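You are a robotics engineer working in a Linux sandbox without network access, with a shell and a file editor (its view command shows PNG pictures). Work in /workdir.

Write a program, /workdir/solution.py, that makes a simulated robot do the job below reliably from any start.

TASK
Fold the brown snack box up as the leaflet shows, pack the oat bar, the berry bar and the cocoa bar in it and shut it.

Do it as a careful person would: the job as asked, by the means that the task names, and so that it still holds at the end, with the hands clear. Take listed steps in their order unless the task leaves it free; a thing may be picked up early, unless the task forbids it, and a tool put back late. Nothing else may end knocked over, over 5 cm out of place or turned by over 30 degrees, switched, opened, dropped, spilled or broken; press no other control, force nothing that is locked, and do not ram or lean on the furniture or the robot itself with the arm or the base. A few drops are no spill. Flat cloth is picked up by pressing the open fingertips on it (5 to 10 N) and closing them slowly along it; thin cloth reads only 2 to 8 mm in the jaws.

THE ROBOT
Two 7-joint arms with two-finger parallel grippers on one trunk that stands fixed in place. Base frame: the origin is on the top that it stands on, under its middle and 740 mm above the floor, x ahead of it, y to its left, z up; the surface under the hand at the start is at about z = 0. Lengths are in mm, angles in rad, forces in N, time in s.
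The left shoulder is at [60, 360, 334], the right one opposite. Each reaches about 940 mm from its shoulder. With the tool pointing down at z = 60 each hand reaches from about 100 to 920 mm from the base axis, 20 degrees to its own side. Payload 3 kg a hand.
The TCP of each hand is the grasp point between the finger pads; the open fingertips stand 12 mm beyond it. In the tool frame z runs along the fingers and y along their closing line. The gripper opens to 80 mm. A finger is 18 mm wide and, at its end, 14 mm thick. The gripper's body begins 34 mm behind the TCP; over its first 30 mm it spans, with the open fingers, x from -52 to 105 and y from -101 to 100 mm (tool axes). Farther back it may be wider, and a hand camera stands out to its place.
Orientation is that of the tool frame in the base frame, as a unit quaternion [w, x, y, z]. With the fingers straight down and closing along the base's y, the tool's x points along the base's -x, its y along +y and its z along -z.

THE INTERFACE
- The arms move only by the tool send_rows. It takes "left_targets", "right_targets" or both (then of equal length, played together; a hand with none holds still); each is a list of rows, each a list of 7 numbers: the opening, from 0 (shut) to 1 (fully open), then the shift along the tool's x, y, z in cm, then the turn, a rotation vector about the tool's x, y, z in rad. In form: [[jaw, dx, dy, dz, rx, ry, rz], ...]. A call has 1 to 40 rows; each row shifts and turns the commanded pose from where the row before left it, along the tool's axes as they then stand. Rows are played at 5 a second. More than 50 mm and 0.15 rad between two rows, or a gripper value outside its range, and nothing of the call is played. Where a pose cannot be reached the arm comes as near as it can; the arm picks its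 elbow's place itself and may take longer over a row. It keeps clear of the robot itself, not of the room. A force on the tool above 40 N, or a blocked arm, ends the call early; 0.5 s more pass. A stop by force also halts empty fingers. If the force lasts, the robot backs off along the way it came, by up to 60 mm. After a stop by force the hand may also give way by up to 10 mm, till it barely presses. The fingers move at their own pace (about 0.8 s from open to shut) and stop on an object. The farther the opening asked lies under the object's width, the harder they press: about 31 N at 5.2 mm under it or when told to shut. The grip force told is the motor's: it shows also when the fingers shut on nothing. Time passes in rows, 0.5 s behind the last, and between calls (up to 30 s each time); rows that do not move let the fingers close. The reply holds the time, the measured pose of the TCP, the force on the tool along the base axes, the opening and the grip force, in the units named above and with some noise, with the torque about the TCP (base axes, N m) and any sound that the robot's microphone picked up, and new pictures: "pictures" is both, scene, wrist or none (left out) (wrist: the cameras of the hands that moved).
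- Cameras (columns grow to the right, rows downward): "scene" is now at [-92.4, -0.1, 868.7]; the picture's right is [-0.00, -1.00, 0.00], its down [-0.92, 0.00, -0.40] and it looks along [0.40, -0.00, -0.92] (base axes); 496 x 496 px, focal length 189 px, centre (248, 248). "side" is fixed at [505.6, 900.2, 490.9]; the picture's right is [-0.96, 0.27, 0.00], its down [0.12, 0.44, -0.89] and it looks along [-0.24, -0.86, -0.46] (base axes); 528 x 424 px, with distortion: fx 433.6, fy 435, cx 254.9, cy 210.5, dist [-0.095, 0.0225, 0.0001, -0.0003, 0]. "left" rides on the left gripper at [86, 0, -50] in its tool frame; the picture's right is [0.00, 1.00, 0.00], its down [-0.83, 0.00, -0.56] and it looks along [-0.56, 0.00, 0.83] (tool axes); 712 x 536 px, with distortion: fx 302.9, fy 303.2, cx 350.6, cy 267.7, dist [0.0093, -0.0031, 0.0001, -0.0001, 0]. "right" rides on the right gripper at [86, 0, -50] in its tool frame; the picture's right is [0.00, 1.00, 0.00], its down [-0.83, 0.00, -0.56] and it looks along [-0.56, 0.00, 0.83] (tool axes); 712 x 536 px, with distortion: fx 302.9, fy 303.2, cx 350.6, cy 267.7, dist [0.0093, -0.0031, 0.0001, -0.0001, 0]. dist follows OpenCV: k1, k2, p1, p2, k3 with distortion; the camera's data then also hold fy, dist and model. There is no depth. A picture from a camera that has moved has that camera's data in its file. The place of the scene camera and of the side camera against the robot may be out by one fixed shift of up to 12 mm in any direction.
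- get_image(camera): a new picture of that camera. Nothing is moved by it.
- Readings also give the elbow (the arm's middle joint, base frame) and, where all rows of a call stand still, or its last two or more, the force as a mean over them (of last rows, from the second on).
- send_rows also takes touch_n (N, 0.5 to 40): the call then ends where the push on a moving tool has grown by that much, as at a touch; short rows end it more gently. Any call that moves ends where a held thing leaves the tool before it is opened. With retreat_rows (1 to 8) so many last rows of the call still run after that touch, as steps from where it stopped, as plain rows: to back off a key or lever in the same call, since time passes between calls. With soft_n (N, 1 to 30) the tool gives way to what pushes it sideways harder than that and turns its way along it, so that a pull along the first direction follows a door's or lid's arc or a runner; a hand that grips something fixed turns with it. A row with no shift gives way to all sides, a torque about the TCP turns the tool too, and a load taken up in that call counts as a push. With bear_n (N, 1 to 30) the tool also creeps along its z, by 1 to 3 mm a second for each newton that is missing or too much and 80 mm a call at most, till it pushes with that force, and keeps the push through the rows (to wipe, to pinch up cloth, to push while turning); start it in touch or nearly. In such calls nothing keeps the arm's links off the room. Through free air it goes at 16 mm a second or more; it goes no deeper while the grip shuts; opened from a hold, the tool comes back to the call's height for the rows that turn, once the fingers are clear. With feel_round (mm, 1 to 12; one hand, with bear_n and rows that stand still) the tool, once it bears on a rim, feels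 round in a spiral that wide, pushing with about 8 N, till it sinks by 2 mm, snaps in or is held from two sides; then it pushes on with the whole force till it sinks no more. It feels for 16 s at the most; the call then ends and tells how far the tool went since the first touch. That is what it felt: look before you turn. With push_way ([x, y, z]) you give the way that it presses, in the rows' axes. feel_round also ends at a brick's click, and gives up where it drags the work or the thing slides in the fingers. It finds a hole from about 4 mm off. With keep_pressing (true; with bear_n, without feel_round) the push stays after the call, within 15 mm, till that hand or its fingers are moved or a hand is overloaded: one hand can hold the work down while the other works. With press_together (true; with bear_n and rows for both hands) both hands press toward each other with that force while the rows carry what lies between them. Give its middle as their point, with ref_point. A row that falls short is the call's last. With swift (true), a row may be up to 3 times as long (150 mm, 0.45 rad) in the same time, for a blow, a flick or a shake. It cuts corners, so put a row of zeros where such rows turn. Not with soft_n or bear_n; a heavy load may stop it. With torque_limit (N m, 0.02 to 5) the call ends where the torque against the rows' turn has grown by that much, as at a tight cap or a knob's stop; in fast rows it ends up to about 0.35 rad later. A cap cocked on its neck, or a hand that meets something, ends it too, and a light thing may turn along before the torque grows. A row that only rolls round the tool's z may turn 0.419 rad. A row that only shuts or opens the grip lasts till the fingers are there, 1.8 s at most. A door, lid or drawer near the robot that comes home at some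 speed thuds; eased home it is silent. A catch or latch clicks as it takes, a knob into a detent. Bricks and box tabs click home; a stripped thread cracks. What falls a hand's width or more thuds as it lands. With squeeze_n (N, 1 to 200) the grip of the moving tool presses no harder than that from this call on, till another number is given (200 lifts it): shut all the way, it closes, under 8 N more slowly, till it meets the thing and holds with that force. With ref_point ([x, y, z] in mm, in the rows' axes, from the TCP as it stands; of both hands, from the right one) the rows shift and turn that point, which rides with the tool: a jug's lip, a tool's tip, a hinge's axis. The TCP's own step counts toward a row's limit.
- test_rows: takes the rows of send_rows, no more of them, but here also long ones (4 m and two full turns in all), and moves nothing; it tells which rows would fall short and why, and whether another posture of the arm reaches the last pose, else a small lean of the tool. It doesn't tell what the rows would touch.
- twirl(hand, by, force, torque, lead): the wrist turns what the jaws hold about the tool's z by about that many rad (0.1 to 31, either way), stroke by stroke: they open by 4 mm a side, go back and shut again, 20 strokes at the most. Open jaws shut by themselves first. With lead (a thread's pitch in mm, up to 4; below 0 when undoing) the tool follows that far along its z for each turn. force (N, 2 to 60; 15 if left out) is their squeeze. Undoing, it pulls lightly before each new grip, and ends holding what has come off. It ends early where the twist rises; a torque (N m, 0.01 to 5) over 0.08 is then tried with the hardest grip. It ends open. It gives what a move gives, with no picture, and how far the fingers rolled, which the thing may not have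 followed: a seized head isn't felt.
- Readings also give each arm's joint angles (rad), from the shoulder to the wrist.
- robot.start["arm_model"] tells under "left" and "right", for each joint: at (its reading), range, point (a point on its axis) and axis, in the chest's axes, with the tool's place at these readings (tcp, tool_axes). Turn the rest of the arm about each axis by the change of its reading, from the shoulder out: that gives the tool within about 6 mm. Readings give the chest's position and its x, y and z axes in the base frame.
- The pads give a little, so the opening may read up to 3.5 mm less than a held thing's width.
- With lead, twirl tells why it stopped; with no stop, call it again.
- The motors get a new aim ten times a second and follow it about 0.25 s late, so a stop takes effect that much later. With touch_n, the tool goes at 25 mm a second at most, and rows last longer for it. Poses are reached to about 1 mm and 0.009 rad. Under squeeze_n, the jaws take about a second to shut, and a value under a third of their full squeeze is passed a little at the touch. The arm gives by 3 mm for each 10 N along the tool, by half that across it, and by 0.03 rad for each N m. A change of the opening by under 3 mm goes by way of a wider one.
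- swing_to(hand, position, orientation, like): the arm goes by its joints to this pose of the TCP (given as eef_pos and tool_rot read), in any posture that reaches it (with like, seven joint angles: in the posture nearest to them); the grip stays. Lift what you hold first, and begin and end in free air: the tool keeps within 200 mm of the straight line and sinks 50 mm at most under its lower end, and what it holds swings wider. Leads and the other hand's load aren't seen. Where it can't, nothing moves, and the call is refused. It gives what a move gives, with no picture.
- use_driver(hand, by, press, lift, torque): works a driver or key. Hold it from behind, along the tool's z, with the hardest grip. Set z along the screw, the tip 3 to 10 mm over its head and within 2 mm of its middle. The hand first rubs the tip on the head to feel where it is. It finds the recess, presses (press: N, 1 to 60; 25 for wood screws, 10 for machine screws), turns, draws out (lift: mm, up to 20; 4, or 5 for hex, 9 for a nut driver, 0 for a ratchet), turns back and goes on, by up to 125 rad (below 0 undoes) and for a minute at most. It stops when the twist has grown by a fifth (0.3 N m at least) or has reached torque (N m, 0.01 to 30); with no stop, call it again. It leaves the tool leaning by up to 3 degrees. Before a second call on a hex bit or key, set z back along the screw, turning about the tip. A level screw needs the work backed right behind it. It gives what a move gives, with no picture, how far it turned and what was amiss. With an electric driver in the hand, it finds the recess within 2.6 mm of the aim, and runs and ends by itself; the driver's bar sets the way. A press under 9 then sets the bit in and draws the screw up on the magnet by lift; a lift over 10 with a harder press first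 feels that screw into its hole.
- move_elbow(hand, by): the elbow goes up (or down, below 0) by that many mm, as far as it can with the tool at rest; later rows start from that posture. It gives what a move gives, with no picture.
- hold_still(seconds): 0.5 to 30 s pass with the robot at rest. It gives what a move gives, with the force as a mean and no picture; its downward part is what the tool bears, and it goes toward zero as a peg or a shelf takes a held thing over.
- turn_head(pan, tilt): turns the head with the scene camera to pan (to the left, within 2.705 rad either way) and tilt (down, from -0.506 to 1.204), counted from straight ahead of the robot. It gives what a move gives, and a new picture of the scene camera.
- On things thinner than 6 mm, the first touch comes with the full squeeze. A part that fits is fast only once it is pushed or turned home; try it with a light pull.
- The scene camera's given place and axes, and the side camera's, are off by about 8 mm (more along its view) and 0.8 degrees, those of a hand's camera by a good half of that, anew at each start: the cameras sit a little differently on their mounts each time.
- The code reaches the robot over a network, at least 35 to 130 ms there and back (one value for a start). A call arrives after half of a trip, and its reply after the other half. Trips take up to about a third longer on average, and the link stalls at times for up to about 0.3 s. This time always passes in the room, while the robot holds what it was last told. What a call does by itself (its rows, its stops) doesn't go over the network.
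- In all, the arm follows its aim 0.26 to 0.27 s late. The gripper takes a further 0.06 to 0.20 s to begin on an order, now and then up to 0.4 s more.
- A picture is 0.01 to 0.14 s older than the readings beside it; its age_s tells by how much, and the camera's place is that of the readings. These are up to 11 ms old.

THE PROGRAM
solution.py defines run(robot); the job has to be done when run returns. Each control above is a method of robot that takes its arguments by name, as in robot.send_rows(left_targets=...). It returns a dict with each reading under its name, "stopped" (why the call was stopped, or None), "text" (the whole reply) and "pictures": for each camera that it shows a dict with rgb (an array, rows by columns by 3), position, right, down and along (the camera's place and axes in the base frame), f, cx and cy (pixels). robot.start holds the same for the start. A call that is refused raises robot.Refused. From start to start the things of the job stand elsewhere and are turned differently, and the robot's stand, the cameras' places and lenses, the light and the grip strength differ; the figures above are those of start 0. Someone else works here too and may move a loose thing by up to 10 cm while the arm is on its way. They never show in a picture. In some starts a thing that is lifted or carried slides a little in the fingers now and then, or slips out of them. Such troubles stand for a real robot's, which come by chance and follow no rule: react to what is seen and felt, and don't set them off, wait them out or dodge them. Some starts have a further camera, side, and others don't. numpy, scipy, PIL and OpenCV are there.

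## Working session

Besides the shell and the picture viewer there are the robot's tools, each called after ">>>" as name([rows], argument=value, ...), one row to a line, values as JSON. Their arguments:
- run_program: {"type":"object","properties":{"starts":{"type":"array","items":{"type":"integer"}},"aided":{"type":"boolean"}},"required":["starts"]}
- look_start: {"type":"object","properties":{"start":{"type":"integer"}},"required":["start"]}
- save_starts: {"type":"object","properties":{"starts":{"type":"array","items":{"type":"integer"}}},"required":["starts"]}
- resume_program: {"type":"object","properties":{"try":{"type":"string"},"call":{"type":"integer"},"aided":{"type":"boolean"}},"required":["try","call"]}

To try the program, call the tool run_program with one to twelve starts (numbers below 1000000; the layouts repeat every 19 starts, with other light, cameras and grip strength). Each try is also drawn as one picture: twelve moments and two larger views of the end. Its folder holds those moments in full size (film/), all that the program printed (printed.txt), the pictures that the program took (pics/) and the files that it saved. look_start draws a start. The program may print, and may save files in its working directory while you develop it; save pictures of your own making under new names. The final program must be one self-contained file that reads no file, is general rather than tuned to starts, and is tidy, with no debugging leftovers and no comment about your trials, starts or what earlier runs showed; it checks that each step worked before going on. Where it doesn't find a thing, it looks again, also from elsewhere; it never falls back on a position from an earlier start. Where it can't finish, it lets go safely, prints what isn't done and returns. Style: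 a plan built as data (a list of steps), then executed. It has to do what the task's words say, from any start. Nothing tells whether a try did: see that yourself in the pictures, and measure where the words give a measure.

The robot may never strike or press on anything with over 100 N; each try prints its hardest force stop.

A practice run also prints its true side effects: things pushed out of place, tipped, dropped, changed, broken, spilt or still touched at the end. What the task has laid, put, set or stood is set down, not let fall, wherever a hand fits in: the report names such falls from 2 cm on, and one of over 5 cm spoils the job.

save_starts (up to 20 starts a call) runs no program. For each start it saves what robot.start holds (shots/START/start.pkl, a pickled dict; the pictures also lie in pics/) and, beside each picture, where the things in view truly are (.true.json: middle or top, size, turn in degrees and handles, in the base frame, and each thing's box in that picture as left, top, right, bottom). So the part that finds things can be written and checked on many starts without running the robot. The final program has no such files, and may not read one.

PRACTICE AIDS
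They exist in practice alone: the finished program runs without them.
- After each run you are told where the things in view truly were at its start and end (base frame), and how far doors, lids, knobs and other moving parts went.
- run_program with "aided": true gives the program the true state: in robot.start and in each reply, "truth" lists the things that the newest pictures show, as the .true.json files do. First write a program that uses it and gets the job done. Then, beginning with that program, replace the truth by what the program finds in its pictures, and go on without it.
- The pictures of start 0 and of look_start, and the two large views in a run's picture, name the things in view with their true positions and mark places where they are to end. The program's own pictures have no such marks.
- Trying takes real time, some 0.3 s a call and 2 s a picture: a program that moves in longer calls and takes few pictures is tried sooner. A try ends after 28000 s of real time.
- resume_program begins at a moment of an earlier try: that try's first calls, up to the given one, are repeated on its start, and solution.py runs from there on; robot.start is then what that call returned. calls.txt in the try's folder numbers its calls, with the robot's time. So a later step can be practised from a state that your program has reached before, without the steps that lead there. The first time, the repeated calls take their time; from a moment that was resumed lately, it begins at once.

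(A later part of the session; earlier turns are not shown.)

```bash
cd /workdir && cat eyes.py
```

```text
# ---------------------------------------------------------------- seeing

class Shape:
    """A flat convex piece with a thickness; points along its rim and the planes that bound it."""

    def __init__(self, outline, thickness, spacing=6):
        corners = np.c_[outline, np.zeros(len(outline))]
        sides = np.roll(corners, -1, 0) - corners
        counts = np.round(norm(sides) / spacing).astype(int)
        outward = np.cross(sides, Z) / norm(sides)[:, None]
        self.rim = np.vstack([corner + side * (np.arange(n)[:, None] + 0.5) / max(n, 1)
                              for corner, side, n in zip(corners, sides, counts)])
        self.outward, self.thickness = np.repeat(outward, counts, 0), thickness
        self.normals, self.levels = np.vstack([outward, Z, -Z]), np.r_[(outward * corners).sum(1), thickness, 0]


def rectangle(size):
    return symmetric([(size[0] / 2, -size[1] / 2), (size[0] / 2, size[1] / 2)])


PANEL_SHAPES = {name: Shape(panel[3], CARD) for name, panel in PANELS.items()}
SHEET = Shape(rectangle((303, 422)), 2, 10)
BAR_BODY, BAR_ENDS = Shape(rectangle((96, 34)), 16, 4), Shape(rectangle((119, 35)), 1, 4)
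BATTERY_SHAPE = Shape(rectangle(BATTERY), BATTERY[2])
# Colours as log(red/green), log(blue/green) and a seventh of log(brightness), less the same for the table.
COLOURS = {'table': vec(0, 0, 0), 'card': vec(0.26, -0.35, 0.02), 'wood': vec(0.4, -0.72, 0.02),
           'pale': vec(0.1, -0.13, 0.07), 'glare': vec(0.02, -0.02, 0.13),
           'oat': vec(0.35, -1.05, 0.02), 'berry': vec(0.6, 0.4, 0), 'cocoa': vec(0.38, -0.24, -0.05)}
GROUNDS = {'card': ['table', 'wood'], 'pale': ['table'], 'oat': ['table'], 'berry': ['table', 'card', 'cocoa'],
           'cocoa': ['table', 'card', 'berry']}
WRAPPERS = {'oat': -1, 'berry': -1}     # colours that count against any other thing
Edges = namedtuple('Edges', 'piece local across distance weight free shift contrast')


def box_pieces(box):
    return [(PANEL_SHAPES[name], R, t) for name, (R, t) in box.placements().items()]


def sheet_pieces(xy, yaw):
    R = rot(Z, yaw)
    return [(SHEET, R @ rot(Y, -60.6), np.r_[xy, 0] + R @ vec(-19.5, 0, 132))]


def size_of(name, on_edge):
    return SIZES[name][[0, 2, 1]] if on_edge else SIZES[name]


def thing_pieces(name, place, on_edge):
    R, middle = rot(Z, place.yaw) @ rot(X, 90 * on_edge), vec(*place[:3]) + Z * size_of(name, on_edge) / 2
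    shapes = [BATTERY_SHAPE] if name == 'battery' else [BAR_BODY, BAR_ENDS]
    return [(shape, R, middle - R[:, 2] * shape.thickness / 2) for shape in shapes]


def grid(*axes):
    return np.stack(np.meshgrid(*axes, indexing='ij'), -1).astype(float)


def kind_of(name):
    return 'pale' if name == 'battery' else name


def first_hit(pieces, origin, rays):
    """How far each ray gets before it meets a piece."""
    normals = np.vstack([shape.normals @ R.T for shape, R, _ in pieces])
    levels = np.hstack([shape.levels + shape.normals @ ((t - origin) @ R) for shape, R, t in pieces])
    starts = np.cumsum([0] + [len(shape.levels) for shape, _, _ in pieces[:-1]])
    slopes = np.float32(normals @ rays.T) + np.float32(1e-12)
    depths = np.float32(levels)[:, None] / slopes
    enter = np.maximum.reduceat(np.where(slopes < 0, depths, 0), starts)
    leave = np.minimum.reduceat(np.where(slopes > 0, depths, np.inf), starts)
    return np.where(enter < leave, enter, np.inf).min(0)


class View:
    """One picture, with the place of its camera and the parts of the robot that were in its way."""

    def __init__(self, eyes, camera, picture, robot):
        self.eyes, self.camera, self.picture = eyes, camera, picture
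        logs = np.log(cv2.GaussianBlur(np.float32(picture['rgb']), (0, 0), 0.7) + 4)
        self.shade = logs.mean(2)
        self.colour = np.dstack([logs[..., ::2] - logs[..., 1:2], self.shade / 7])
        self.focal, self.centre = vec(picture['f'], picture.get('fy', picture['f'])), vec(picture['cx'], picture['cy'])
        self.bend = picture.get('dist', (0, 0))[:2]
        origin, axes = self.pose()
        height, width = self.shade.shape
        rays = (np.dstack(np.meshgrid(np.arange(4, width + 4, 8), np.arange(4, height + 4, 8))) - self.centre) / self.focal
        rays = np.dstack([rays / self.distortion(rays), np.ones(rays.shape[:2])])
        centres, radii = (robot[:, :3] - origin) @ axes, robot[:, 3]
        along = rays @ centres.T / norm(rays)[..., None]
        met = (along > 0) & (norm(centres) ** 2 - along ** 2 < radii ** 2) & (norm(centres) > radii + 5)
        self.robot = np.float32(np.where(met, along - radii, 1e4).min(2))
        if camera in OTHER:
            self.robot[-len(self.robot) // 11:] = 0     # the gripper's own body
        self.colour -= eyes.table_colour(self)
        self.kinds = np.argmin([norm(self.colour - np.float32(colour)) for colour in COLOURS.values()], 0).astype(np.uint8)
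        self.signals = {}

    def pose(self):
        offset = self.eyes.offsets[self.camera]
        axes = np.array([self.picture[name] for name in ('right', 'down', 'along')]).T
        return self.picture['position'] + axes @ offset[:3], axes @ cv2.Rodrigues(np.radians(offset[3:]))[0]

    def distortion(self, flat):
        square = np.minimum(flat[..., :1] ** 2 + flat[..., 1:] ** 2, 3)
        return 1 + square * (self.bend[0] + square * self.bend[1])

    def project(self, points):
        """Pixels of the points, and whether they are in plain sight."""
        origin, axes = self.pose()
        local = (points - origin) @ axes
        flat = local[..., :2] / np.maximum(local[..., 2:], 1)
        pixels = np.float32(flat * self.distortion(flat) * self.focal + self.centre)
        inside = (local[..., 2] > 15) & (pixels > 3).all(-1) & (pixels < vec(*self.shade.shape[::-1]) - 4).all(-1)
        cells = np.where(inside[..., None], pixels / 8, 0).astype(int)
        return pixels, inside & (self.robot[cells[..., 1], cells[..., 0]] > norm(local))

    def sample(self, image, points, screens=()):
        """What the image holds at the points, and whether they are in sight past these pieces."""
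        pixels, seen = self.project(points)
        if screens and seen.any():
            rays = points[seen] - self.pose()[0]
            seen[seen] = first_hit(screens, self.pose()[0], rays) > 1
        pixels = np.where(seen[..., None], pixels + 0.5, 0).astype(int)
        return image[pixels[..., 1], pixels[..., 0]], seen

    def signal(self, kind):
        """A picture that reads 1 on things of this kind and about 0 on what they lie on."""
        if kind not in self.signals:
            ways = [(COLOURS[ground], (COLOURS[kind] - COLOURS[ground]) * (1, 1, kind != 'card')) for ground in GROUNDS[kind]]
            parts = np.min([(self.colour - start) @ way / (way @ way) for start, way in ways], 0)
            self.signals[kind] = np.float32(np.clip(parts, -0.1, 1.2))
        return self.signals[kind]

    def edges(self, pieces, signal, reach):
        """The rim points in sight, and for each the strongest edge within that many mm across it."""
        origin, _ = self.pose()
        piece = np.hstack([np.full(len(shape.rim), k) for k, (shape, _, _) in enumerate(pieces)])
        local, outward = (np.vstack([getattr(shape, part) for shape, _, _ in pieces]) for part in ('rim', 'outward'))
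        R, t, thickness = (np.array(part)[piece] for part in zip(*[(R, t, shape.thickness) for shape, R, t in pieces]))
        outward = (R @ outward[..., None])[..., 0]
        rays = rims = (R @ local[..., None])[..., 0] + t - origin
        across = np.cross(np.cross(R[:, :, 2], outward), rays)
        upper = (across * outward).sum(1) * (across * R[:, :, 2]).sum(1) > 0
        local, rays = local + (thickness * upper)[:, None] * Z, rays + (thickness * upper)[:, None] * R[:, :, 2]
        across = np.cross(np.cross(R[:, :, 2], outward), rays)
        distance = norm(rays)
        weight = norm(across) / distance
        across /= np.maximum(norm(across), 1e-6)[:, None]
        across *= np.sign((across * (outward + R[:, :, 2] * (2 * upper[:, None] - 1))).sum(1))[:, None]
        # A cut edge that is in sight but not lit from above is dark: only half of it shows the card's colour.
        dark = ((outward * rays).sum(1) < 0) & (outward[:, 2] < 0.5) & (thickness == CARD)
        inset = dark * CARD / 2 * np.abs((across * R[:, :, 2]).sum(1))
        (pixels, seen), grain = self.project(origin + rays), distance / self.focal[0]
        piece, local, rays, across, distance, weight, pixels, grain, inset = (
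            part[seen] for part in (piece, local, rays, across, distance, weight, pixels, grain, inset))
        beyond = np.min([first_hit(pieces, origin, (rays + across * out[:, None]) / distance[:, None])
                         for out in (0.5 + 0.5 * grain, 1.5 + 2.5 * grain)], 0)
        # An edge in front of more card tells nothing where a crease lies right behind it.
        keep, backed = beyond > distance + 6, np.isfinite(beyond)
        backed &= keep
        keep[backed] = distances(rays[backed] * (beyond / distance)[backed, None], rims).min(1) > 7
        piece, local, rays, across, distance, weight, pixels, grain, inset, free = (
            part[keep] for part in (piece, local, rays, across, distance, weight, pixels, grain, inset, np.isinf(beyond)))
        if not keep.any():
            return Edges(piece, local, across, distance, weight, free, distance, distance)
        per_mm = self.project(origin + rays + across)[0] - pixels
        shifts = np.maximum(reach, 1.5 * grain)[:, None] * np.linspace(-1, 1, 21)
        half = np.maximum(np.maximum(1.7 * grain, 0.8), reach / 10)[:, None]
        spots = [np.float32(pixels[:, None] + (shifts + s * half - inset[:, None])[..., None] * per_mm[:, None]) for s in (-1, 1)]
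        colour, shade = (np.subtract(*[cv2.remap(image, at, None, cv2.INTER_LINEAR, borderMode=cv2.BORDER_REPLICATE) for at in spots])
                         for image in (self.signal(signal), self.shade))
        contrast = np.where(free[:, None], colour / 0.5, np.abs(shade) / 0.25)
        best = np.argmax(contrast * (1 - 0.25 * np.linspace(-1, 1, 21) ** 2), 1)
        rows = np.arange(len(best))
        return Edges(piece, local, across, distance, weight * np.where(free, 1, 0.4), free, shifts[rows, best],
                     np.clip(contrast[rows, best], 0, 1))


def adjust(views, model, spread, signal, reaches, trust=None):
    """Least squares on the edges: the changes of the model's figures. The cameras give a little too."""
    eyes, count, cameras = views[0].eyes, len(spread), list(MOUNTING)
    spread = np.r_[spread, eyes.slack * np.ravel(list(MOUNTING.values()))]
    change, eyes.offsets = np.zeros(len(spread)), dict(eyes.mounts)
    for reach in reaches:
        pieces = [model(change[:count] + 0.1 * step) for step in np.eye(count + 1, count, -1)]
        R, t = (np.array([[piece[i] for piece in variant] for variant in pieces]) for i in (1, 2))
        A, b = np.diag(spread ** -2.0), -change / spread ** 2
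        for view in views:
            found = view.edges(pieces[0], signal, reach)
            points = (R[:, found.piece] @ found.local[..., None])[..., 0] + t[:, found.piece]
            (origin, axes), k = view.pose(), count + 6 * cameras.index(view.camera)
            J = np.zeros((len(found.piece), len(spread)))
            J[:, :count] = ((points[1:] - points[0]) * found.across).sum(2).T / 0.1
            J[:, k:k + 6] = -np.c_[found.across @ axes, np.radians(np.cross(points[0] - origin, found.across) @ axes)]
            noise = np.hypot(0.7, 0.7 * found.distance / view.focal[0])
            weight = (0.3 * found.weight * np.clip(2 * found.contrast - 0.5, 0, 1) / noise ** 2
                      / (1 + (found.shift / np.maximum(0.4 * reach, noise)) ** 2))
            weight *= 1 if trust is None else trust[found.piece]
            A, b = A + J.T @ (weight[:, None] * J), b + J.T @ (weight * found.shift)
        change += np.linalg.solve(A, b)
        eyes.offsets = {camera: eyes.mounts[camera] + by for camera, by in zip(cameras, change[count:].reshape(-1, 6))}
    return change[:count]


def agreement(views, pieces, signal, reach=2):
    """For each piece, how much of its rim is in sight and how much of that lies on an edge."""
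    found = [view.edges(pieces, signal, reach) for view in views]
    return [sum(np.bincount(e.piece, e.weight * e.contrast ** power, len(pieces)) for e in found) for power in (0, 1)]


def coverage(views, places, points, worth, screens=()):
    """For each place (x, y, yaw) of a thing, what the kinds of colour at these points of it are worth."""
    worth, score = np.float32([worth.get(kind, 0) for kind in COLOURS]), 0
    flat = places[:, :1] + 1j * places[:, 1:2] + np.exp(1j * np.radians(places[:, 2:])) * (points[:, 0] + 1j * points[:, 1])
    for view in views:
        kinds, seen = view.sample(view.kinds, np.dstack([flat.real, flat.imag, np.broadcast_to(points[:, 2], flat.shape)]), screens)
        score = score + (seen * worth[kinds]).sum(1)
    return score


def peaks(places, scores, count):
    """The best places that differ from each other."""
    for _ in range(count):
        best = places[np.argmax(scores)]
        yield best
        scores = np.where(norm((places - best) * (1, 1, 2)) < 50, -np.inf, scores)


def family(names):
    """Which panels are these or hang on them."""
    found = set(names)
    for name, panel in PANELS.items():
        if panel[0] in found:
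            found.add(name)
    return np.array([name in found for name in PANELS])


def settle(views, box, reaches, trust=None, loose=(), bend=True, within=12):
    """Fits the box's place, and the creases that are folded, to the edges nearby."""
    names = [name for name, (R, _) in box.placements().items() if bend and name != 'floor' and (R[2, 2] < 0.999 or name in loose)]

    def changed(by):
        return box.moved(box.xy + by[:2], box.yaw + by[2]).folded({name: box.angles[name] + d for name, d in zip(names, by[3:])})

    spread = [within, within, within / 3] + [5 if name in loose else 2 if abs(box.angles[name]) > 5 else 1 for name in names]
    return changed(adjust(views, lambda by: box_pieces(changed(by)), spread, 'card', reaches, trust))


def partly(box, angles, part):
    return box.folded({name: box.angles[name] + part * (angle - box.angles[name]) for name, angle in angles.items()})


def best_fold(views, boxes):
    def score(box):
        length, matched = agreement(views, box_pieces(box), 'card', 3.5)
        return (matched - 0.55 * length).sum() - 0.02 * sum(abs(box.angles[name] - boxes[0].angles[name]) for name in PANELS)

    return max(boxes, key=score)


SWEEPS = {'back': (-5, 96, 2), 'lid': (-5, 125, 2), 'front': (-5, 100, 4)}


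def swept(views, box, name, child=None):
    """Tries all angles for one crease; a child crease takes up the change."""
    angles = np.arange(*SWEEPS.get(name, (-55 if 'ear' in name else -5, 125, 6)))
    folds = [{name: angle, **({child: box.angles[child] + box.angles[name] - angle} if child else {})} for angle in angles]
    return best_fold(views, [box] + [box.folded(fold) for fold in folds if -6 < fold.get(child, 0) < 125])


MOUNTING = {'left': (5, 5, 6, 0.5, 0.5, 0.5), 'right': (5, 5, 6, 0.5, 0.5, 0.5), 'scene': (8, 8, 12, 0.9, 0.9, 0.9)}
LINKAGE = np.array([(0, s * y, z, r) for s in (1, -1) for y, z, r in ((8, 3, 14), (10, -10, 14), (16, -22, 13), (20, -32, 14))], float)
INSIDE = grid(np.linspace(-0.45, 0.45, 9), (-0.35, 0.35), [0.6]).reshape(-1, 3)       # of a thing, as parts of its size
TABLE_WIDTH = 1220
TABLE_SPOTS = grid(range(100, 590, 15), range(-600, 500, 15), [0]).reshape(-1, 3)


class Eyes:
    def __init__(self, arms):
        self.arms, self.table, self.table_end = arms, {}, None
        self.mounts, self.slack = dict.fromkeys(MOUNTING, np.zeros(6)), 1
        self.offsets = dict(self.mounts)

    def view(self, camera, picture):
        robot = [MAST + (0, 0, 0, 6)]
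        for hand in OTHER:
            (p, R), fingers = self.arms.pose(hand), LINKAGE.copy()
            fingers[:, 1] += np.sign(fingers[:, 1]) * self.arms.width(hand) / 2
            robot += [np.c_[self.arms.body(hand), RADIUS + 8][LINK < (HAND if hand == camera else FINGER)],
                      np.c_[p + fingers[:, :3] @ R.T, fingers[:, 3]]]
            if hand == self.arms.room.carrier:
                robot += [np.r_[p + R @ vec(x, 0, 10), 24] for x in range(-54, 55, 18)]
        return View(self, camera, picture, np.vstack(robot))

    def take(self, *cameras):
        return [self.view(camera, self.arms.robot.get_image(camera=camera)['pictures'][camera]) for camera in cameras]

    def table_colour(self, view):
        """The commonest of the bluish colours that this camera's first picture shows where the table is."""
        if view.camera not in self.table:
            colours, seen = view.sample(view.colour, TABLE_SPOTS)
            colours = colours[seen]
            alike = norm(colours[:, None] - colours[::5]) < 0.05
            bluish = colours[::5, 1] - colours[::5, 0] > np.percentile(colours[:, 1] - colours[:, 0], 95) - 0.12
            self.table[view.camera] = np.median(colours[alike[:, np.argmax(alike.sum(0) * bluish)]], 0)
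        return self.table[view.camera]

    def screens(self):
        room = self.arms.room
        return sheet_pieces(*room.easel) + box_pieces(room.box)

    def find_table(self, views):
        """The table's right end: its two ends are long straight steps in brightness or colour."""
        ys = np.arange(-950, -400, 4)
        steps = np.zeros(len(ys))
        for view, (side, end) in product(views, ((-1, 0), (1, TABLE_WIDTH))):
            points = grid(range(120, 590, 20), ys + end, [0])[:, :, 0]
            (inner, seen), (outer, also) = (view.sample(view.colour, points + side * out * Y, self.screens()) for out in (-6, 6))
            step = norm((outer - inner) * (1, 1, 7)) if side > 0 else 7 * (outer - inner)[..., 2] * (norm(outer) < 0.09)
            steps += (np.tanh(step / 0.2) * seen * also * (norm(inner) < 0.06)).sum(0)
        return ys[steps.argmax()] if steps.max() > 10 else None

    def on_table(self, points):
        return np.abs(points[..., 1] - self.table_end - TABLE_WIDTH / 2) < TABLE_WIDTH / 2 - 10

    def bare(self, views, points):
        """Which of these points are seen to be bare table, lit or in shadow."""
        found = [view.sample(view.colour, points, self.screens()) for view in views]
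        return self.on_table(points) & np.any([seen & (norm(colour * (1, 1, 0.6)) < 0.09) for colour, seen in found], 0)

    def find_leaflet(self, views):
        self.offsets = dict(self.mounts)
        _, R, t = sheet_pieces((0, 0), 0)[0]
        inside = (SHEET.rim - 11 * SHEET.outward)[::2] @ R.T + t
        outside = (SHEET.rim + 14 * SHEET.outward)[::3] @ R.T + t
        places = grid(range(250, 640, 12), range(-420, 360, 12), range(-25, 26, 5)).reshape(-1, 3)
        scene = [view for view in views if view.camera == 'scene']
        scores = (coverage(scene, places, inside, {'pale': 1, 'table': -1, 'card': -0.5})
                  + coverage(scene, places, outside[outside[:, 2] < 40], {'table': 1}))
        (x, y, yaw), found = places[np.argmax(scores)], []
        for reaches in ((20, 14, 9, 6, 4), (45, 35, 28, 20, 14, 9, 6, 4)):
            by = adjust(views, lambda by: sheet_pieces((x + by[0], y + by[1]), yaw + by[2]), (20, 20, 5), 'pale', reaches)
            place = vec(x, y) + by[:2], yaw + by[2]
            length, matched = np.sum(agreement(views, sheet_pieces(*place), 'pale', 4), 1)
            found.append((matched / max(length, 80), place))
        share, place = max(found, key=lambda pair: pair[0])
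        return place if share > 0.5 else None

    def find_thing(self, views, name):
        """Where a bar or the battery lies."""
        kind, screens, guesses = kind_of(name), self.screens(), set()
        spots = grid(range(-20, 600, 8), self.table_end + np.arange(10, TABLE_WIDTH, 8), [0]).reshape(-1, 3)
        dense = coverage(views, spots, grid((-9, 0, 9), (-9, 0, 9), [14]).reshape(-1, 3), {**WRAPPERS, kind: 1}, screens)
        spots = spots[np.argsort(-dense)[:np.clip((dense > 1).sum(), 1, 250)]]
        places = np.array([(x, y, yaw) for x, y, _ in spots for yaw in range(0, 180, 12)])
        for on_edge in (False, True):
            length, width, height = size = size_of(name, on_edge)
            outside = np.vstack([grid(np.linspace(-0.4, 0.4, 4) * length, (-width / 2 - 16, width / 2 + 16), [height / 2]),
                                 grid((-length / 2 - 14, length / 2 + 14), (-8, 8), [height / 2])]).reshape(-1, 3)
            scores = (coverage(views, places, INSIDE * size, {**WRAPPERS, kind: 1, 'table': -1}, screens)
                      + coverage(views, places, outside, {kind: -1}, screens))
            guesses.update(map(tuple, peaks(places, scores, 2 - on_edge)))
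        return self.fit_thing(views, name, guesses)

    def fit_thing(self, views, name, guesses, rim=75, sheen=0):
        """The thing's exact place near one of the guesses (x, y, yaw), if so much of its rim is seen there.

        With sheen, washed-out colours count for that much."""
        kind, found = kind_of(name), []
        worth = {**dict.fromkeys(COLOURS, sheen), 'table': -4 * sheen, **WRAPPERS, kind: 1}
        for (x, y, yaw), on_edge in product(guesses, (False, True)):
            z = CARD * (block_gap(vec(x, y, 0)[None], 0, self.arms.room.box.blocks()) < 2)
            by = adjust(views, lambda by: thing_pieces(name, Place(x + by[0], y + by[1], z, yaw + by[2]), on_edge),
                        (15, 15, 15), kind, (16, 12, 9, 6, 4, 3, 2))
            place = Place(x + by[0], y + by[1], z, yaw + by[2])
            sights = [np.sum(agreement([view], thing_pieces(name, place, on_edge), kind, 2.5), 1) for view in views]
            shares = [matched / max(length, rim) for length, matched in sights]
            coloured = coverage(views, vec(x, y, yaw)[None] + by, INSIDE * size_of(name, on_edge), worth, self.screens())[0] / len(INSIDE)
            if max(shares) > 0.55 and coloured > 0.35:
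                found.append((sum(shares) + coloured - 0.13 * on_edge * len(views), place))
        return max(found)[1] if found else None

    def spot_box(self, views, box, expected=None):
        """Roughly where the box lies, wherever that may be."""
        def best(guesses, reaches):
            def scored(box):
                length, matched = agreement(views, box_pieces(box), 'card', reaches[-1] / 2)
                return (matched - 0.3 * length).sum(), box

            return max((scored(settle(views, guess, reaches, bend=False)) for guess in guesses), key=lambda pair: pair[0])[1]

        self.offsets = dict(self.mounts)
        turn = 88 if abs(box.angles['lid']) < 45 and not expected else 40
        places = grid(range(0, 520, 14), range(-420, 460, 14), box.yaw + np.arange(-turn, turn + 1, 8)).reshape(-1, 3)
        guesses, worth = [], {'card': 1, 'table': -1.5, 'pale': -1.5, 'glare': -1, 'wood': -1}
        for guess in [partly(box, expected, part) for part in (0, 0.35, 0.7, 1)] if expected else [box]:
            inside = np.vstack([(shape.rim - 9 * shape.outward)[2::8] @ R.T + t for shape, R, t in box_pieces(guess.moved((0, 0), 0))])
            likely = places[np.argsort(-coverage(views, places, inside[::8], worth))[:3000]]
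            guesses += [guess.moved((x, y), yaw) for x, y, yaw in peaks(likely, coverage(views, likely, inside, worth), 3)]
        near = best(guesses, (25, 18, 12))
        near = best([near.moved(near.at(0, v, 0), near.yaw) for v in range(-56, 57, 14)], (12, 9, 6))
        return box.moved(near.xy, near.yaw)

    def find_box(self, views, box, panels=(), expected=None):
        """The box where it is thought to be or, if that fits better, anywhere else."""
        share, near = self.fit_box(views, box, panels, expected, thorough=True)
        if share < 0.965:
            other, far = self.fit_box(views, self.spot_box(views, box, expected), panels, expected, thorough=True)
            if other > (share + 0.01 if share > 0.9 else 0.85):
                return far
        return near if share > 0.9 else None

    def calibrate(self, views, box):
        """Fits the cameras' mounts to their pictures of the flat blank; returns the blank if they then agree."""
        box = self.spot_box([view for view in views if view.camera != 'scene'], box)
        by = adjust(views, lambda by: box_pieces(box.moved(box.xy + by[:2], box.yaw + by[2])), (20, 20, 5), 'card',
                    (36, 28, 22, 16, 12, 8, 5, 3, 2, 2))
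        box = box.moved(box.xy + by[:2], box.yaw + by[2])
        for camera in MOUNTING:
            length, matched = agreement([view for view in views if view.camera == camera], box_pieces(box), 'card')
            if np.sum(matched) < max(60, 0.8 * np.sum(length)):
                return None
        self.mounts, self.slack = dict(self.offsets), 0.2
        return box

    def fit_box(self, views, box, panels=(), expected=None, thorough=False):
        """Fits the box close to where it is thought to be, those creases anew; gives the share of its rim that matches, and it."""
        close = [view for view in views if view.camera != 'scene'] or views
        trust = family(['back' if box.angles['floor'] else 'floor'])
        before, box, fits = box, box.folded(expected or {}), []
        for reaches, within, bonus in (((14, 9, 5, 3), 12, 1), ((4, 3), 1.5, 1.04)):
            fit = settle(views, box, reaches, trust & ~family(panels), within=within)
            fits.append((bonus * agreement(views, box_pieces(fit), 'card')[1] @ (trust & ~family(panels)), within, fit, self.offsets))
        _, within, box, self.offsets = max(fits)
        if expected:
            parts = np.linspace(1, 0, 40) if len(expected) > 1 else [0]
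            box = best_fold(close, [partly(before, expected, part).moved(box.xy, box.yaw) for part in parts])
        sweeps = [(name,) for name in panels] + [(PANELS[name][0], name) for name in panels if PANELS[name][0] in panels]
        for names in sweeps + sweeps[:len(panels)] * (len(panels) > 1):
            box = swept(close, box, *names)
        for _ in range(2):
            box = settle(views, box, (6, 4, 2.5), trust, panels, within=within / 2)
            length, matched = agreement(close, box_pieces(box), 'card')
            astray = [name for name, seen, good in zip(PANELS, length * trust, matched) if seen > 3 and good < 0.5 * seen]
            astray = [name for name in ['back'] * ('lid' in astray) + astray
                      if 'ear' in name or (thorough and name not in ('floor', 'top', 'inner'))]
            if not astray:
                break
            for name in astray:
                folds = box, swept(close, box, name)
                old, new = (agreement(close, box_pieces(fold), 'card', 3.5)[1].sum() for fold in folds)
                box = folds[int(new > old + 2)]
        return matched @ trust / max(12, length @ trust), box
```

```bash
cd /workdir && cat ways.py | sed -n 1,345p
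```

```text
# ---------------------------------------------------------------- where the fingers go

Edge = namedtuple('Edge', 'azimuth crease length')
EDGES = {'side+': Edge(0, 86.3, 49), 'side-': Edge(180, 86.3, 49), 'front': Edge(90, 91.5, 101),
         'flap': Edge(-90, 312, 41), 'wing+': Edge(0, 82, 41), 'wing-': Edge(180, 82, 41)}
BACK_CREASE = vec(0, -91.5, 1.5)
FRONT = ('front', 'top', 'inner')


def sign_of(name):
    return 1 if name.endswith('+') else -1


def tips_at(box, p, R):
    return box.pose(p - R[:, 2] * TIP, R)


def lies_flat(box, u, v, azimuth):
    """Whether there is flat card under both open fingertips."""
    flat = [np.float32(PANELS[name][3]) for name, (R, _) in box.placements().items() if R[2, 2] > 0.995]
    tips = [vec(u, v, 0) + a * heading(azimuth) + b * heading(azimuth + 90) for a in (-15, 15) for b in (-62, 62)]
    return all(any(cv2.pointPolygonTest(outline, tuple(tip[:2]), False) >= 0 for outline in flat) for tip in tips)


def holding(box, spots, azimuths, leans=(0, -15, -30)):
    """Ways to press the card down with the open fingertips."""
    return [Way(hand, 1.0, [tips_at(box, vec(u, v, z), down(az, lean)) for z in (70, CARD)], abs(lean) / 10, (u, v, az, lean))
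            for (u, v), az in product(spots, azimuths) if lies_flat(box, u, v, az) for lean, hand in product(leans, OTHER)]


def holding_lid(box, spots, azimuths):
    """Ways to press the raised lid down on the table, which tips the tray up."""
    def on_lid(u, v, R, angle, above=0):
        T, R = rot(X, -angle), rot(X, -0.6 * angle) @ R
        p = BACK_CREASE + T @ (vec(u, v, CARD) - BACK_CREASE)
        return tips_at(box, p + Z * (above + 54 * abs(R[:, 1] @ T[:, 2])), R)

    raised = box.angles['back']
    return [Way(hand, 1.0, [on_lid(u, v, down(az, lean), *at) for at in ((raised, 25), (raised,), (raised / 2,), (0,))],
                abs(lean) / 10, (u, v, az, lean))
            for (u, v), az, lean, hand in product(spots, azimuths, (0, -15, -30), OTHER)]


class Lifter:
    """The flat side of the shut fingers, facing the free edge of a panel."""

    def __init__(self, box, edge, along, flipped):
        self.box, self.edge, self.along = box, edge, along
        self.R = rot(Z, edge.azimuth) @ rot(Y, -1.5) @ rot(X, 4) @ down(180 * flipped)
        self.face = vec(8.7 if flipped else -8.7, 0, TIP)
        self.inward = -box.R @ heading(edge.azimuth)

    def pose(self, out, z):
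        """The face's lower edge that far out from the crease and that high."""
        azimuth = self.edge.azimuth
        p = heading(azimuth) * (self.edge.crease + out) + heading(azimuth + 90) * self.along + Z * z
        return self.box.pose(p - self.R @ self.face, self.R)

    def place(self, p, R):
        p = self.box.local(p + R @ self.face)
        return p @ heading(self.edge.azimuth) - self.edge.crease, p[2]

    def folding(self, angle):
        """First the face pushes the panel's edge, then the fingertip its outside, at last straight down."""
        length = self.edge.length
        if angle < 80:
            return self.pose(length * cos(angle), length * sin(angle) - 10)
        radius = (length - 8) * (cos(136) / cos(angle) if angle > 136 else 1)
        return self.pose(radius * cos(angle) + 1.5 * sin(angle), 1.5 + radius * sin(angle) - 1.5 * cos(angle))


def lifting(box, name, alongs, end):
    edge, ways = EDGES[name], []
    for along, flipped, hand in product(alongs, (0, 1), OTHER):
        lifter = Lifter(box, edge, along, flipped)
        ways.append(Way(hand, 0.0, [lifter.pose(edge.length + 6, 70), lifter.pose(edge.length + 6, 1), lifter.pose(*end)],
                        abs(along - np.mean(alongs)) / 20 + 3 * flipped, (along, flipped)))
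    return ways


def side_ways(box, name):
    s = sign_of(name)
    spots = [(-s * d, v) for d in (30, 60) for v in (-60, -30, 0, 30, 60)]
    return (lifting(box, name, (-65, -35, 0, 35, 65), (-30, 30)), holding(box, spots, (0, 25, -25, 180, 155, 205)),
            lambda lifter, holder: max(0, abs(lifter[0] * s - holder[1]) - 25) / 3)


def peg(box, name, angle, azimuth, lean, z=16):
    """The shut fingers against the outside of an ear that stands at that angle."""
    su, sv, R = sign_of(name), 1 if name.startswith('front') else -1, down(azimuth, lean)
    along, normal = vec(-su * sin(angle), sv * cos(angle), 0), vec(-su * cos(angle), -sv * sin(angle), 0)
    radius = np.interp(angle, (10, 60), (51 + 3 * sv, 40))
    p = vec(su * 88, sv * 88, z + TIP) + along * radius - normal * (np.abs(normal @ R) @ vec(9.5, 16, 0) + 1.5)
    return box.pose(p, R)


def ear_ways(box, name, start, top):
    corner = vec(*PANELS[name][1])
    sweep = [(start, 70), *product(np.linspace(start, top, 5), [16])]
    pegs = [Way(hand, 0.0, [peg(box, name, a, az, lean, z) for a, z in sweep],
                abs(lean) / 3, (az, lean)) for az, lean, hand in product(range(0, 360, 30), (0, 12, -12), OTHER)]
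    spots = [spot for spot in product((-50, -20, 20, 50), (-210, -170, -115, -50, 0, 50, 115, 145))
             if 130 < norm(spot - corner) < 290]
    return (pegs, holding(box, spots, range(0, 360, 45), (0, -20)),
            lambda _, holder: max(0, norm(holder[:2] - corner) - 190) / 10)


def front_ways(box):
    return lifting(box, 'front', (-12, 0, 12), (-42, 50)), holding(box, [(u, -58) for u in (-20, 0, 20)], (-90,), (0,))


def inner_wall(front, top, inner, along):
    """A point on the inner wall's outside, as distance from the front crease and height."""
    total = front + top + inner
    return (47 * heading(front) + 7.1 * heading(front + top) + along * heading(total) + 1.5 * heading(total - 90)
            + 1.5 * Y)[:2]


def fork(box, u, azimuth, inner, outer, z, tilt=0):
    """Jaws astride the front wall, their pads that far outside its crease; a tilt lowers the outer finger."""
    opening = (outer - inner) / cos(tilt)
    middle = vec(u, 91.5 + (inner + outer) / 2, z - opening * sin(tilt) / 2)
    return (*tips_at(box, middle, rot(X, -tilt) @ down(azimuth)), opening / 80)


def limp(box):
    """Whether the front wall's upper creases have been worked too soft to pull it up by."""
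    return sum(box.angles[name] for name in FRONT) > 104


def front_path(box):
    """The fork's way from before the leaning front wall till that stands, with the inner wall level."""
    def behind(*angles, off=0):
        out, z = inner_wall(*angles, 36)
        return out + 14.3 + off, out + 54.3 + off, z

    front, top, inner = (box.angles[name] for name in FRONT)
    if limp(box):
        out, z = np.maximum(inner_wall(front, top, inner, 36), (-6, 64))
        return [(out + 28, out + 72, z), (4, 46, z), (2, 42, 55, 34), (-17, 21, 62, 34), (-33, 5, 64, 34), (-27, 5, 52, 25)]
    return [behind(front, top, inner, off=12), behind(front, top, inner), behind((front + 83) / 2, top + 3, inner + 1),
            behind(83, min(top + 12, 66), min(inner + 4, 12)), behind(84, 72, 13), behind(85, 80, 15)]


def fork_ways(box):
    places = [(70, 110, 110), (70, 110, 72), *(front_path(box)[2::2] if limp(box) else []), (-25, 15, 50), (-30, 10, 20)]
    forks = [Way(hand, 0.5, [fork(box, u, az, *at)[:2] for at in places], abs(u) / 10, (u, az))
             for u, az, hand in product((-48, -25, 0, 25, 48), (0, 180), OTHER)]
    return (forks, holding(box, list(product((-20, 0, 20), (-118, -170))), (90, -90), (0, -20)),
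            lambda _, holder: abs(holder[1] + 118) / 8)


def tipping(box, u, azimuth, angle, z=36):
    """A hand on the front wall, with the tray tipped that far about the back crease."""
    R = rot(X, angle)
    return box.pose(BACK_CREASE + R @ (vec(u, 88, z) - BACK_CREASE), R @ down(azimuth))


def tipping_ways(box):
    return [Way(hand, 0.5, [tipping(box, u, az, 0, 85)] + [tipping(box, u, az, a) for a in (0, 30, 60, 90)],
                abs(u) / 10, (u, az)) for u, az, hand in product((-30, 0, 30), (0, 180), OTHER)]


def lid_pressed(box):
    return box.folded({'floor': box.angles['back'], 'lid': 0})


def righting_ways(box):
    """The shut hand comes down on a tray that has stayed tipped."""
    return [Way(hand, 0.0, [box.pose((0, 5, z), down(azimuth)) for z in (215, 75)]) for azimuth, hand in product((90, -90), OTHER)]


def lid_part_ways(box, name):
    if name == 'flap':
        return (lifting(box, name, (-30, 0, 30), (-15, 25)),
                holding_lid(box, list(product((-15, 0, 15), (-180, -205))), (90, -90)))
    s = sign_of(name)
    return (lifting(box, name, (-270 * s, -240 * s, -210 * s), (-25, 12)),
            holding_lid(box, list(product((-30 * s, -55 * s), (-245, -225))), (0, 25, -25, 180, 155, 205)),
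            lambda lifter, holder: max(0, abs(lifter[0] * s - holder[1]) - 20) / 3)


# The lid's way over: angles of the back wall and the lid, the finger's distance from the lid's crease, the hand's tilt.
LID_WAY = [(5, 0, 162, 45), (28, 0, 162, 45), (41, 2, 162, 45), (53, 3, 162, 45), (68, 6, 150, 45), (80, 14, 148, 45), (88, 26, 120, 45),
           (90, 38, 68, 45), (90, 48, 66, 45), (90, 59, 67, 42), (90, 65, 68, 39), (90, 79, 68, 31.5), (90, 90, 68, 29.5)]


def pusher(box, u, azimuth, lean, total, behind=0, above=0):
    """The open jaws at the lid's outside: the front finger pushes it, the rear one ends behind the back wall."""
    back, _, reach, tilt = (np.interp(total, [b + a for b, a, _, _ in LID_WAY], column) for column in zip(*LID_WAY))
    R, across = rot(X, tilt) @ rot(Y, lean) @ down(azimuth), rot(X, tilt) @ Y
    normal, along = rot(X, -total) @ -Z, rot(X, -total) @ -Y
    p = BACK_CREASE + vec(u, -behind, above) + rot(X, -back) @ (-47 * Y) + normal * (1.5 + 8.7 * abs(normal @ R[:, 0]))
    if total < 60:
        p += 174.5 * along + rot(X, tilt - 15) @ (-11 * Z) - 14.3 * across
    else:
        p += reach * along + normal * 14.3 * max(0, -normal @ across)
    jaw = np.interp(total, (12, 28), (0, 1))
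    return (*tips_at(box, p - 40 * jaw * across, R), jaw)


def tucker(box, u, v, z, lean=25):
    """The shut fingers before the box; v and z are those of the lower edge that faces it."""
    R = down(90, lean)
    return tips_at(box, vec(u, v, z) + 8.7 * R[:, 0], R)


def on_flap(box, u, total, flap, off=0, reach=22):
    a = 180 - total
    p = vec(-91.5, 48.5, 0) + 173 * heading(a) + reach * heading(a - flap) + (1.5 + off) * heading(a - flap + 90)
    return tucker(box, u, p[0], p[1])


def lid_path(box):
    """Total angles and offsets for the pusher; a lid that stands up by itself is met from behind."""
    start = box.angles['back'] + box.angles['lid']
    if start > 70:
        return [(138, 190, 75), (138, 190), (138, 90), (138,)]
    return [(start, 25, 75), (start, 25), (start,)] + [(b + a,) for b, a, _, _ in LID_WAY if start + 5 < b + a <= 138]


def shutting_ways(box):
    pushers = [Way('right', 1.0, [pusher(box, *how, *at)[:2] for at in lid_path(box) + [(180,)]], abs(how[0]) / 4 + how[2] / 2, how)
               for how in product((-20, 0, 20), (0, 180), (0, 10, 20))]
    tuckers = [Way('left', 0.0, [tucker(box, u, v, z, 30) for v, z in ((140, 125), (125, 45), (93.5, 40))]
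                   + [tucker(box, u, 78, 55)], abs(u) / 10, u) for u in (-20, 0, 20)]
    return pushers, tuckers


def stops(box, goal, count):
    """The box on its way to the goal, never nearer to the leaflet than need be."""
    way = [box.moved(box.xy + (goal.xy - box.xy) * k / count, box.yaw + (goal.yaw - box.yaw) * k / count)
           for k in range(count + 1)]
    for stop in way[1:-1]:
        stop.xy[0] -= max(0, stop.outline()[:, 0].max() - max(410, box.outline()[:, 0].max(), goal.outline()[:, 0].max()))
    return way


def trailed(box, spot, stiffness, by):
    """Where the blank gets to when one spot of it is drawn along: it trails behind like a cart."""
    arm, yaw = spot + 65 * Y, box.yaw
    for _ in range(6):
        yaw += math.degrees(np.cross(rot(Z, yaw) @ arm, by / 6)[2] / (arm @ arm + stiffness))
    return box.moved(box.at(*spot) + by - rot(Z, yaw) @ spot, yaw)


def sliding_ways(box, goal):
    """One corner of the shut fingers pressed on a flat panel; strokes that end nearer the goal cost less."""
    def miss(end):
        return (norm(end.xy - goal.xy) / 4 + 2 * max(0, abs(end.yaw - goal.yaw) - 17)
                + max(0, end.outline()[:, 0].max() - 410))

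    ways = []
    for name, (R, _) in box.placements().items():
        outline = np.array(PANELS[name][3])
        middle, half = (outline.min(0) + outline.max(0)) / 2, np.ptp(outline, axis=0) / 2
        spread = [(-50, 0, 50) if size > 80 else (0,) for size in half]
        for offset, longest in product(product(*spread), (170, 70)) if R[2, 2] > 0.995 and half.min() > 15 else ():
            spot = vec(*middle + offset, 0)
            by = box.moved(goal.xy, np.clip(box.yaw, goal.yaw - 12, goal.yaw + 12)).at(*spot) - box.at(*spot)
            by *= min(1, longest / max(norm(by), 1))
            end = trailed(box, spot, 150 ** 2 + 11 * half @ half, by)
            if miss(end) < miss(box) - 1.5:
                tip, cost = box.at(*spot) + CARD * Z, miss(end)
                ways += [Way(hand, 0.0, [(p + 65 * Z, R), (p, R), (p + 1.08 * by, R), (p + by + 70 * Z, R)], cost, end)
                         for azimuth, hand in product(range(0, 360, 45), OTHER)
                         for R in [down(azimuth, -10, 8)] for p in [tip - R @ vec(-8.7, 14.3, TIP)]]
    return ways


def hooking_ways(box, by):
    """The open fingers behind the shut box's far wall, to draw it toward the robot."""
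    return [Way(hand, 1.0, [tips_at(box, vec(u, 0, z), down(*attitude)) for u, z in ((104, 100), (104, 39), (100 - by, 39))])
            for attitude, hand in product(((180, 10), (0, -10)), OTHER)]


def on_wall(box, u, v, azimuth, z):
    return box.pose((u, v, z), down(azimuth))


def carrying_ways(box, goal):
    walls, way = [sign_of(name) for name in ('side+', 'side-') if box.angles[name] > 65], stops(box, goal, 4)
    return [Way(hand, 0.5, [on_wall(stop, s * 89, v, az, z) for stop, z in ((box, 85), *product(way, [low]), (goal, 85))],
                abs(v) / 20 + (low - 36) / 4 + max(0, *(-np.sign(BASE[hand][1]) * stop.at(s * 89, v, 0)[1] - 100 for stop in way)) / 4,
                (s * 89, v, az, low))
            for s, v, az, low, hand in product(walls, (-50, 0, 50), (90, -90), (36, 45), OTHER)]


def on_leaflet(xy, yaw, side, back=0, before=0, lift=0):
    """The jaws astride the middle of the leaflet's top edge, or that far back from it and before the sheet."""
    up = vec(0.477, 0, 0.879) / math.hypot(0.477, 0.879)
    R = rot(Z, yaw) @ np.c_[side * Y, np.cross(-up, side * Y), -up]
    return np.r_[xy, lift] + rot(Z, yaw) @ (vec(49, 0, 264) + up * (back - 18) + np.cross(up, Y) * before), R


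def leaflet_ways(place, goal):
    return [Way(hand, 0.8, [on_leaflet(*at, side, back, 12) for at, back in ((place, 70), (place, 0), (goal, 0), (goal, 70))],
                4 * (side * BASE[hand][1] < 0), side) for side, hand in product((1, -1), OTHER)]


# Where a bar lies: the middle of its underside and the direction of its length.
Place = namedtuple('Place', 'x y z yaw')


def block(place, size):
    return rot(Z, place.yaw), vec(*place[:3]) + Z * size[2] / 2, size / 2


def footprint(place, length=BAR[0], width=BAR[1]):
    grid = np.array(list(product(np.linspace(-0.5, 0.5, 13), np.linspace(-0.5, 0.5, 7), (0,))))
    return vec(*place[:3]) + grid * (length, width, 0) @ rot(Z, place.yaw).T


def reaches_into(place, area, margin=8):
    corners = footprint(place, *(BAR[:2] + 2 * margin))[[0, 6, 90, 84], :2]
    return cv2.intersectConvexConvex(area, np.float32(corners))[0] > 0


def on_bar(place, lean=0, above=0):
    return vec(*place[:3]) + Z * (7 + TIP + above + 6 * abs(sin(lean))), down(place.yaw, lean)


def bar_ways(places, leans, hands, lift):
    """The jaws across a bar that lies, or is to lie, at one of the places; these come with their costs."""
    return [Way(hand, 0.65, [on_bar(turned, lean, above) for above in (max(lift, 70), 0, lift)], cost + abs(lean) / 4, (turned, lean))
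            for (place, cost), turn, lean, hand in product(places, (0, 180), leans, hands)
            for turned in [place._replace(yaw=place.yaw + turn)]]


def dragging_ways(place, by):
    """The shut fingertips pressed on the middle of a bar's top."""
    top = vec(*place[:3]) + Z * BAR[2]
    return [Way(hand, 0.0, [(p - R @ vec(8.7 * np.sign(lean), 0, TIP), R) for p in (top + 65 * Z, top, top + by)],
                abs(lean) / 4 + 3 * bool(turn % 180 - 90))
            for turn, lean, hand in product(range(0, 360, 45), (0, 20, -20, 35, -35), OTHER) for R in [down(place.yaw + turn, lean)]]


def viewing_ways(target, distance, hands):
    """Ways to have a hand's camera look at the target from that far, best from straight above."""
    return [Way(hand, 1.0, [(target - R @ (distance * vec(-sin(24), 0, cos(24)) + vec(86, 0, -50)), R)], (lean + 24) / 2, az)
            for hand, az, lean in product(hands, range(0, 360, 30), (-24, -5, 15)) for R in [down(az, lean)]]
```

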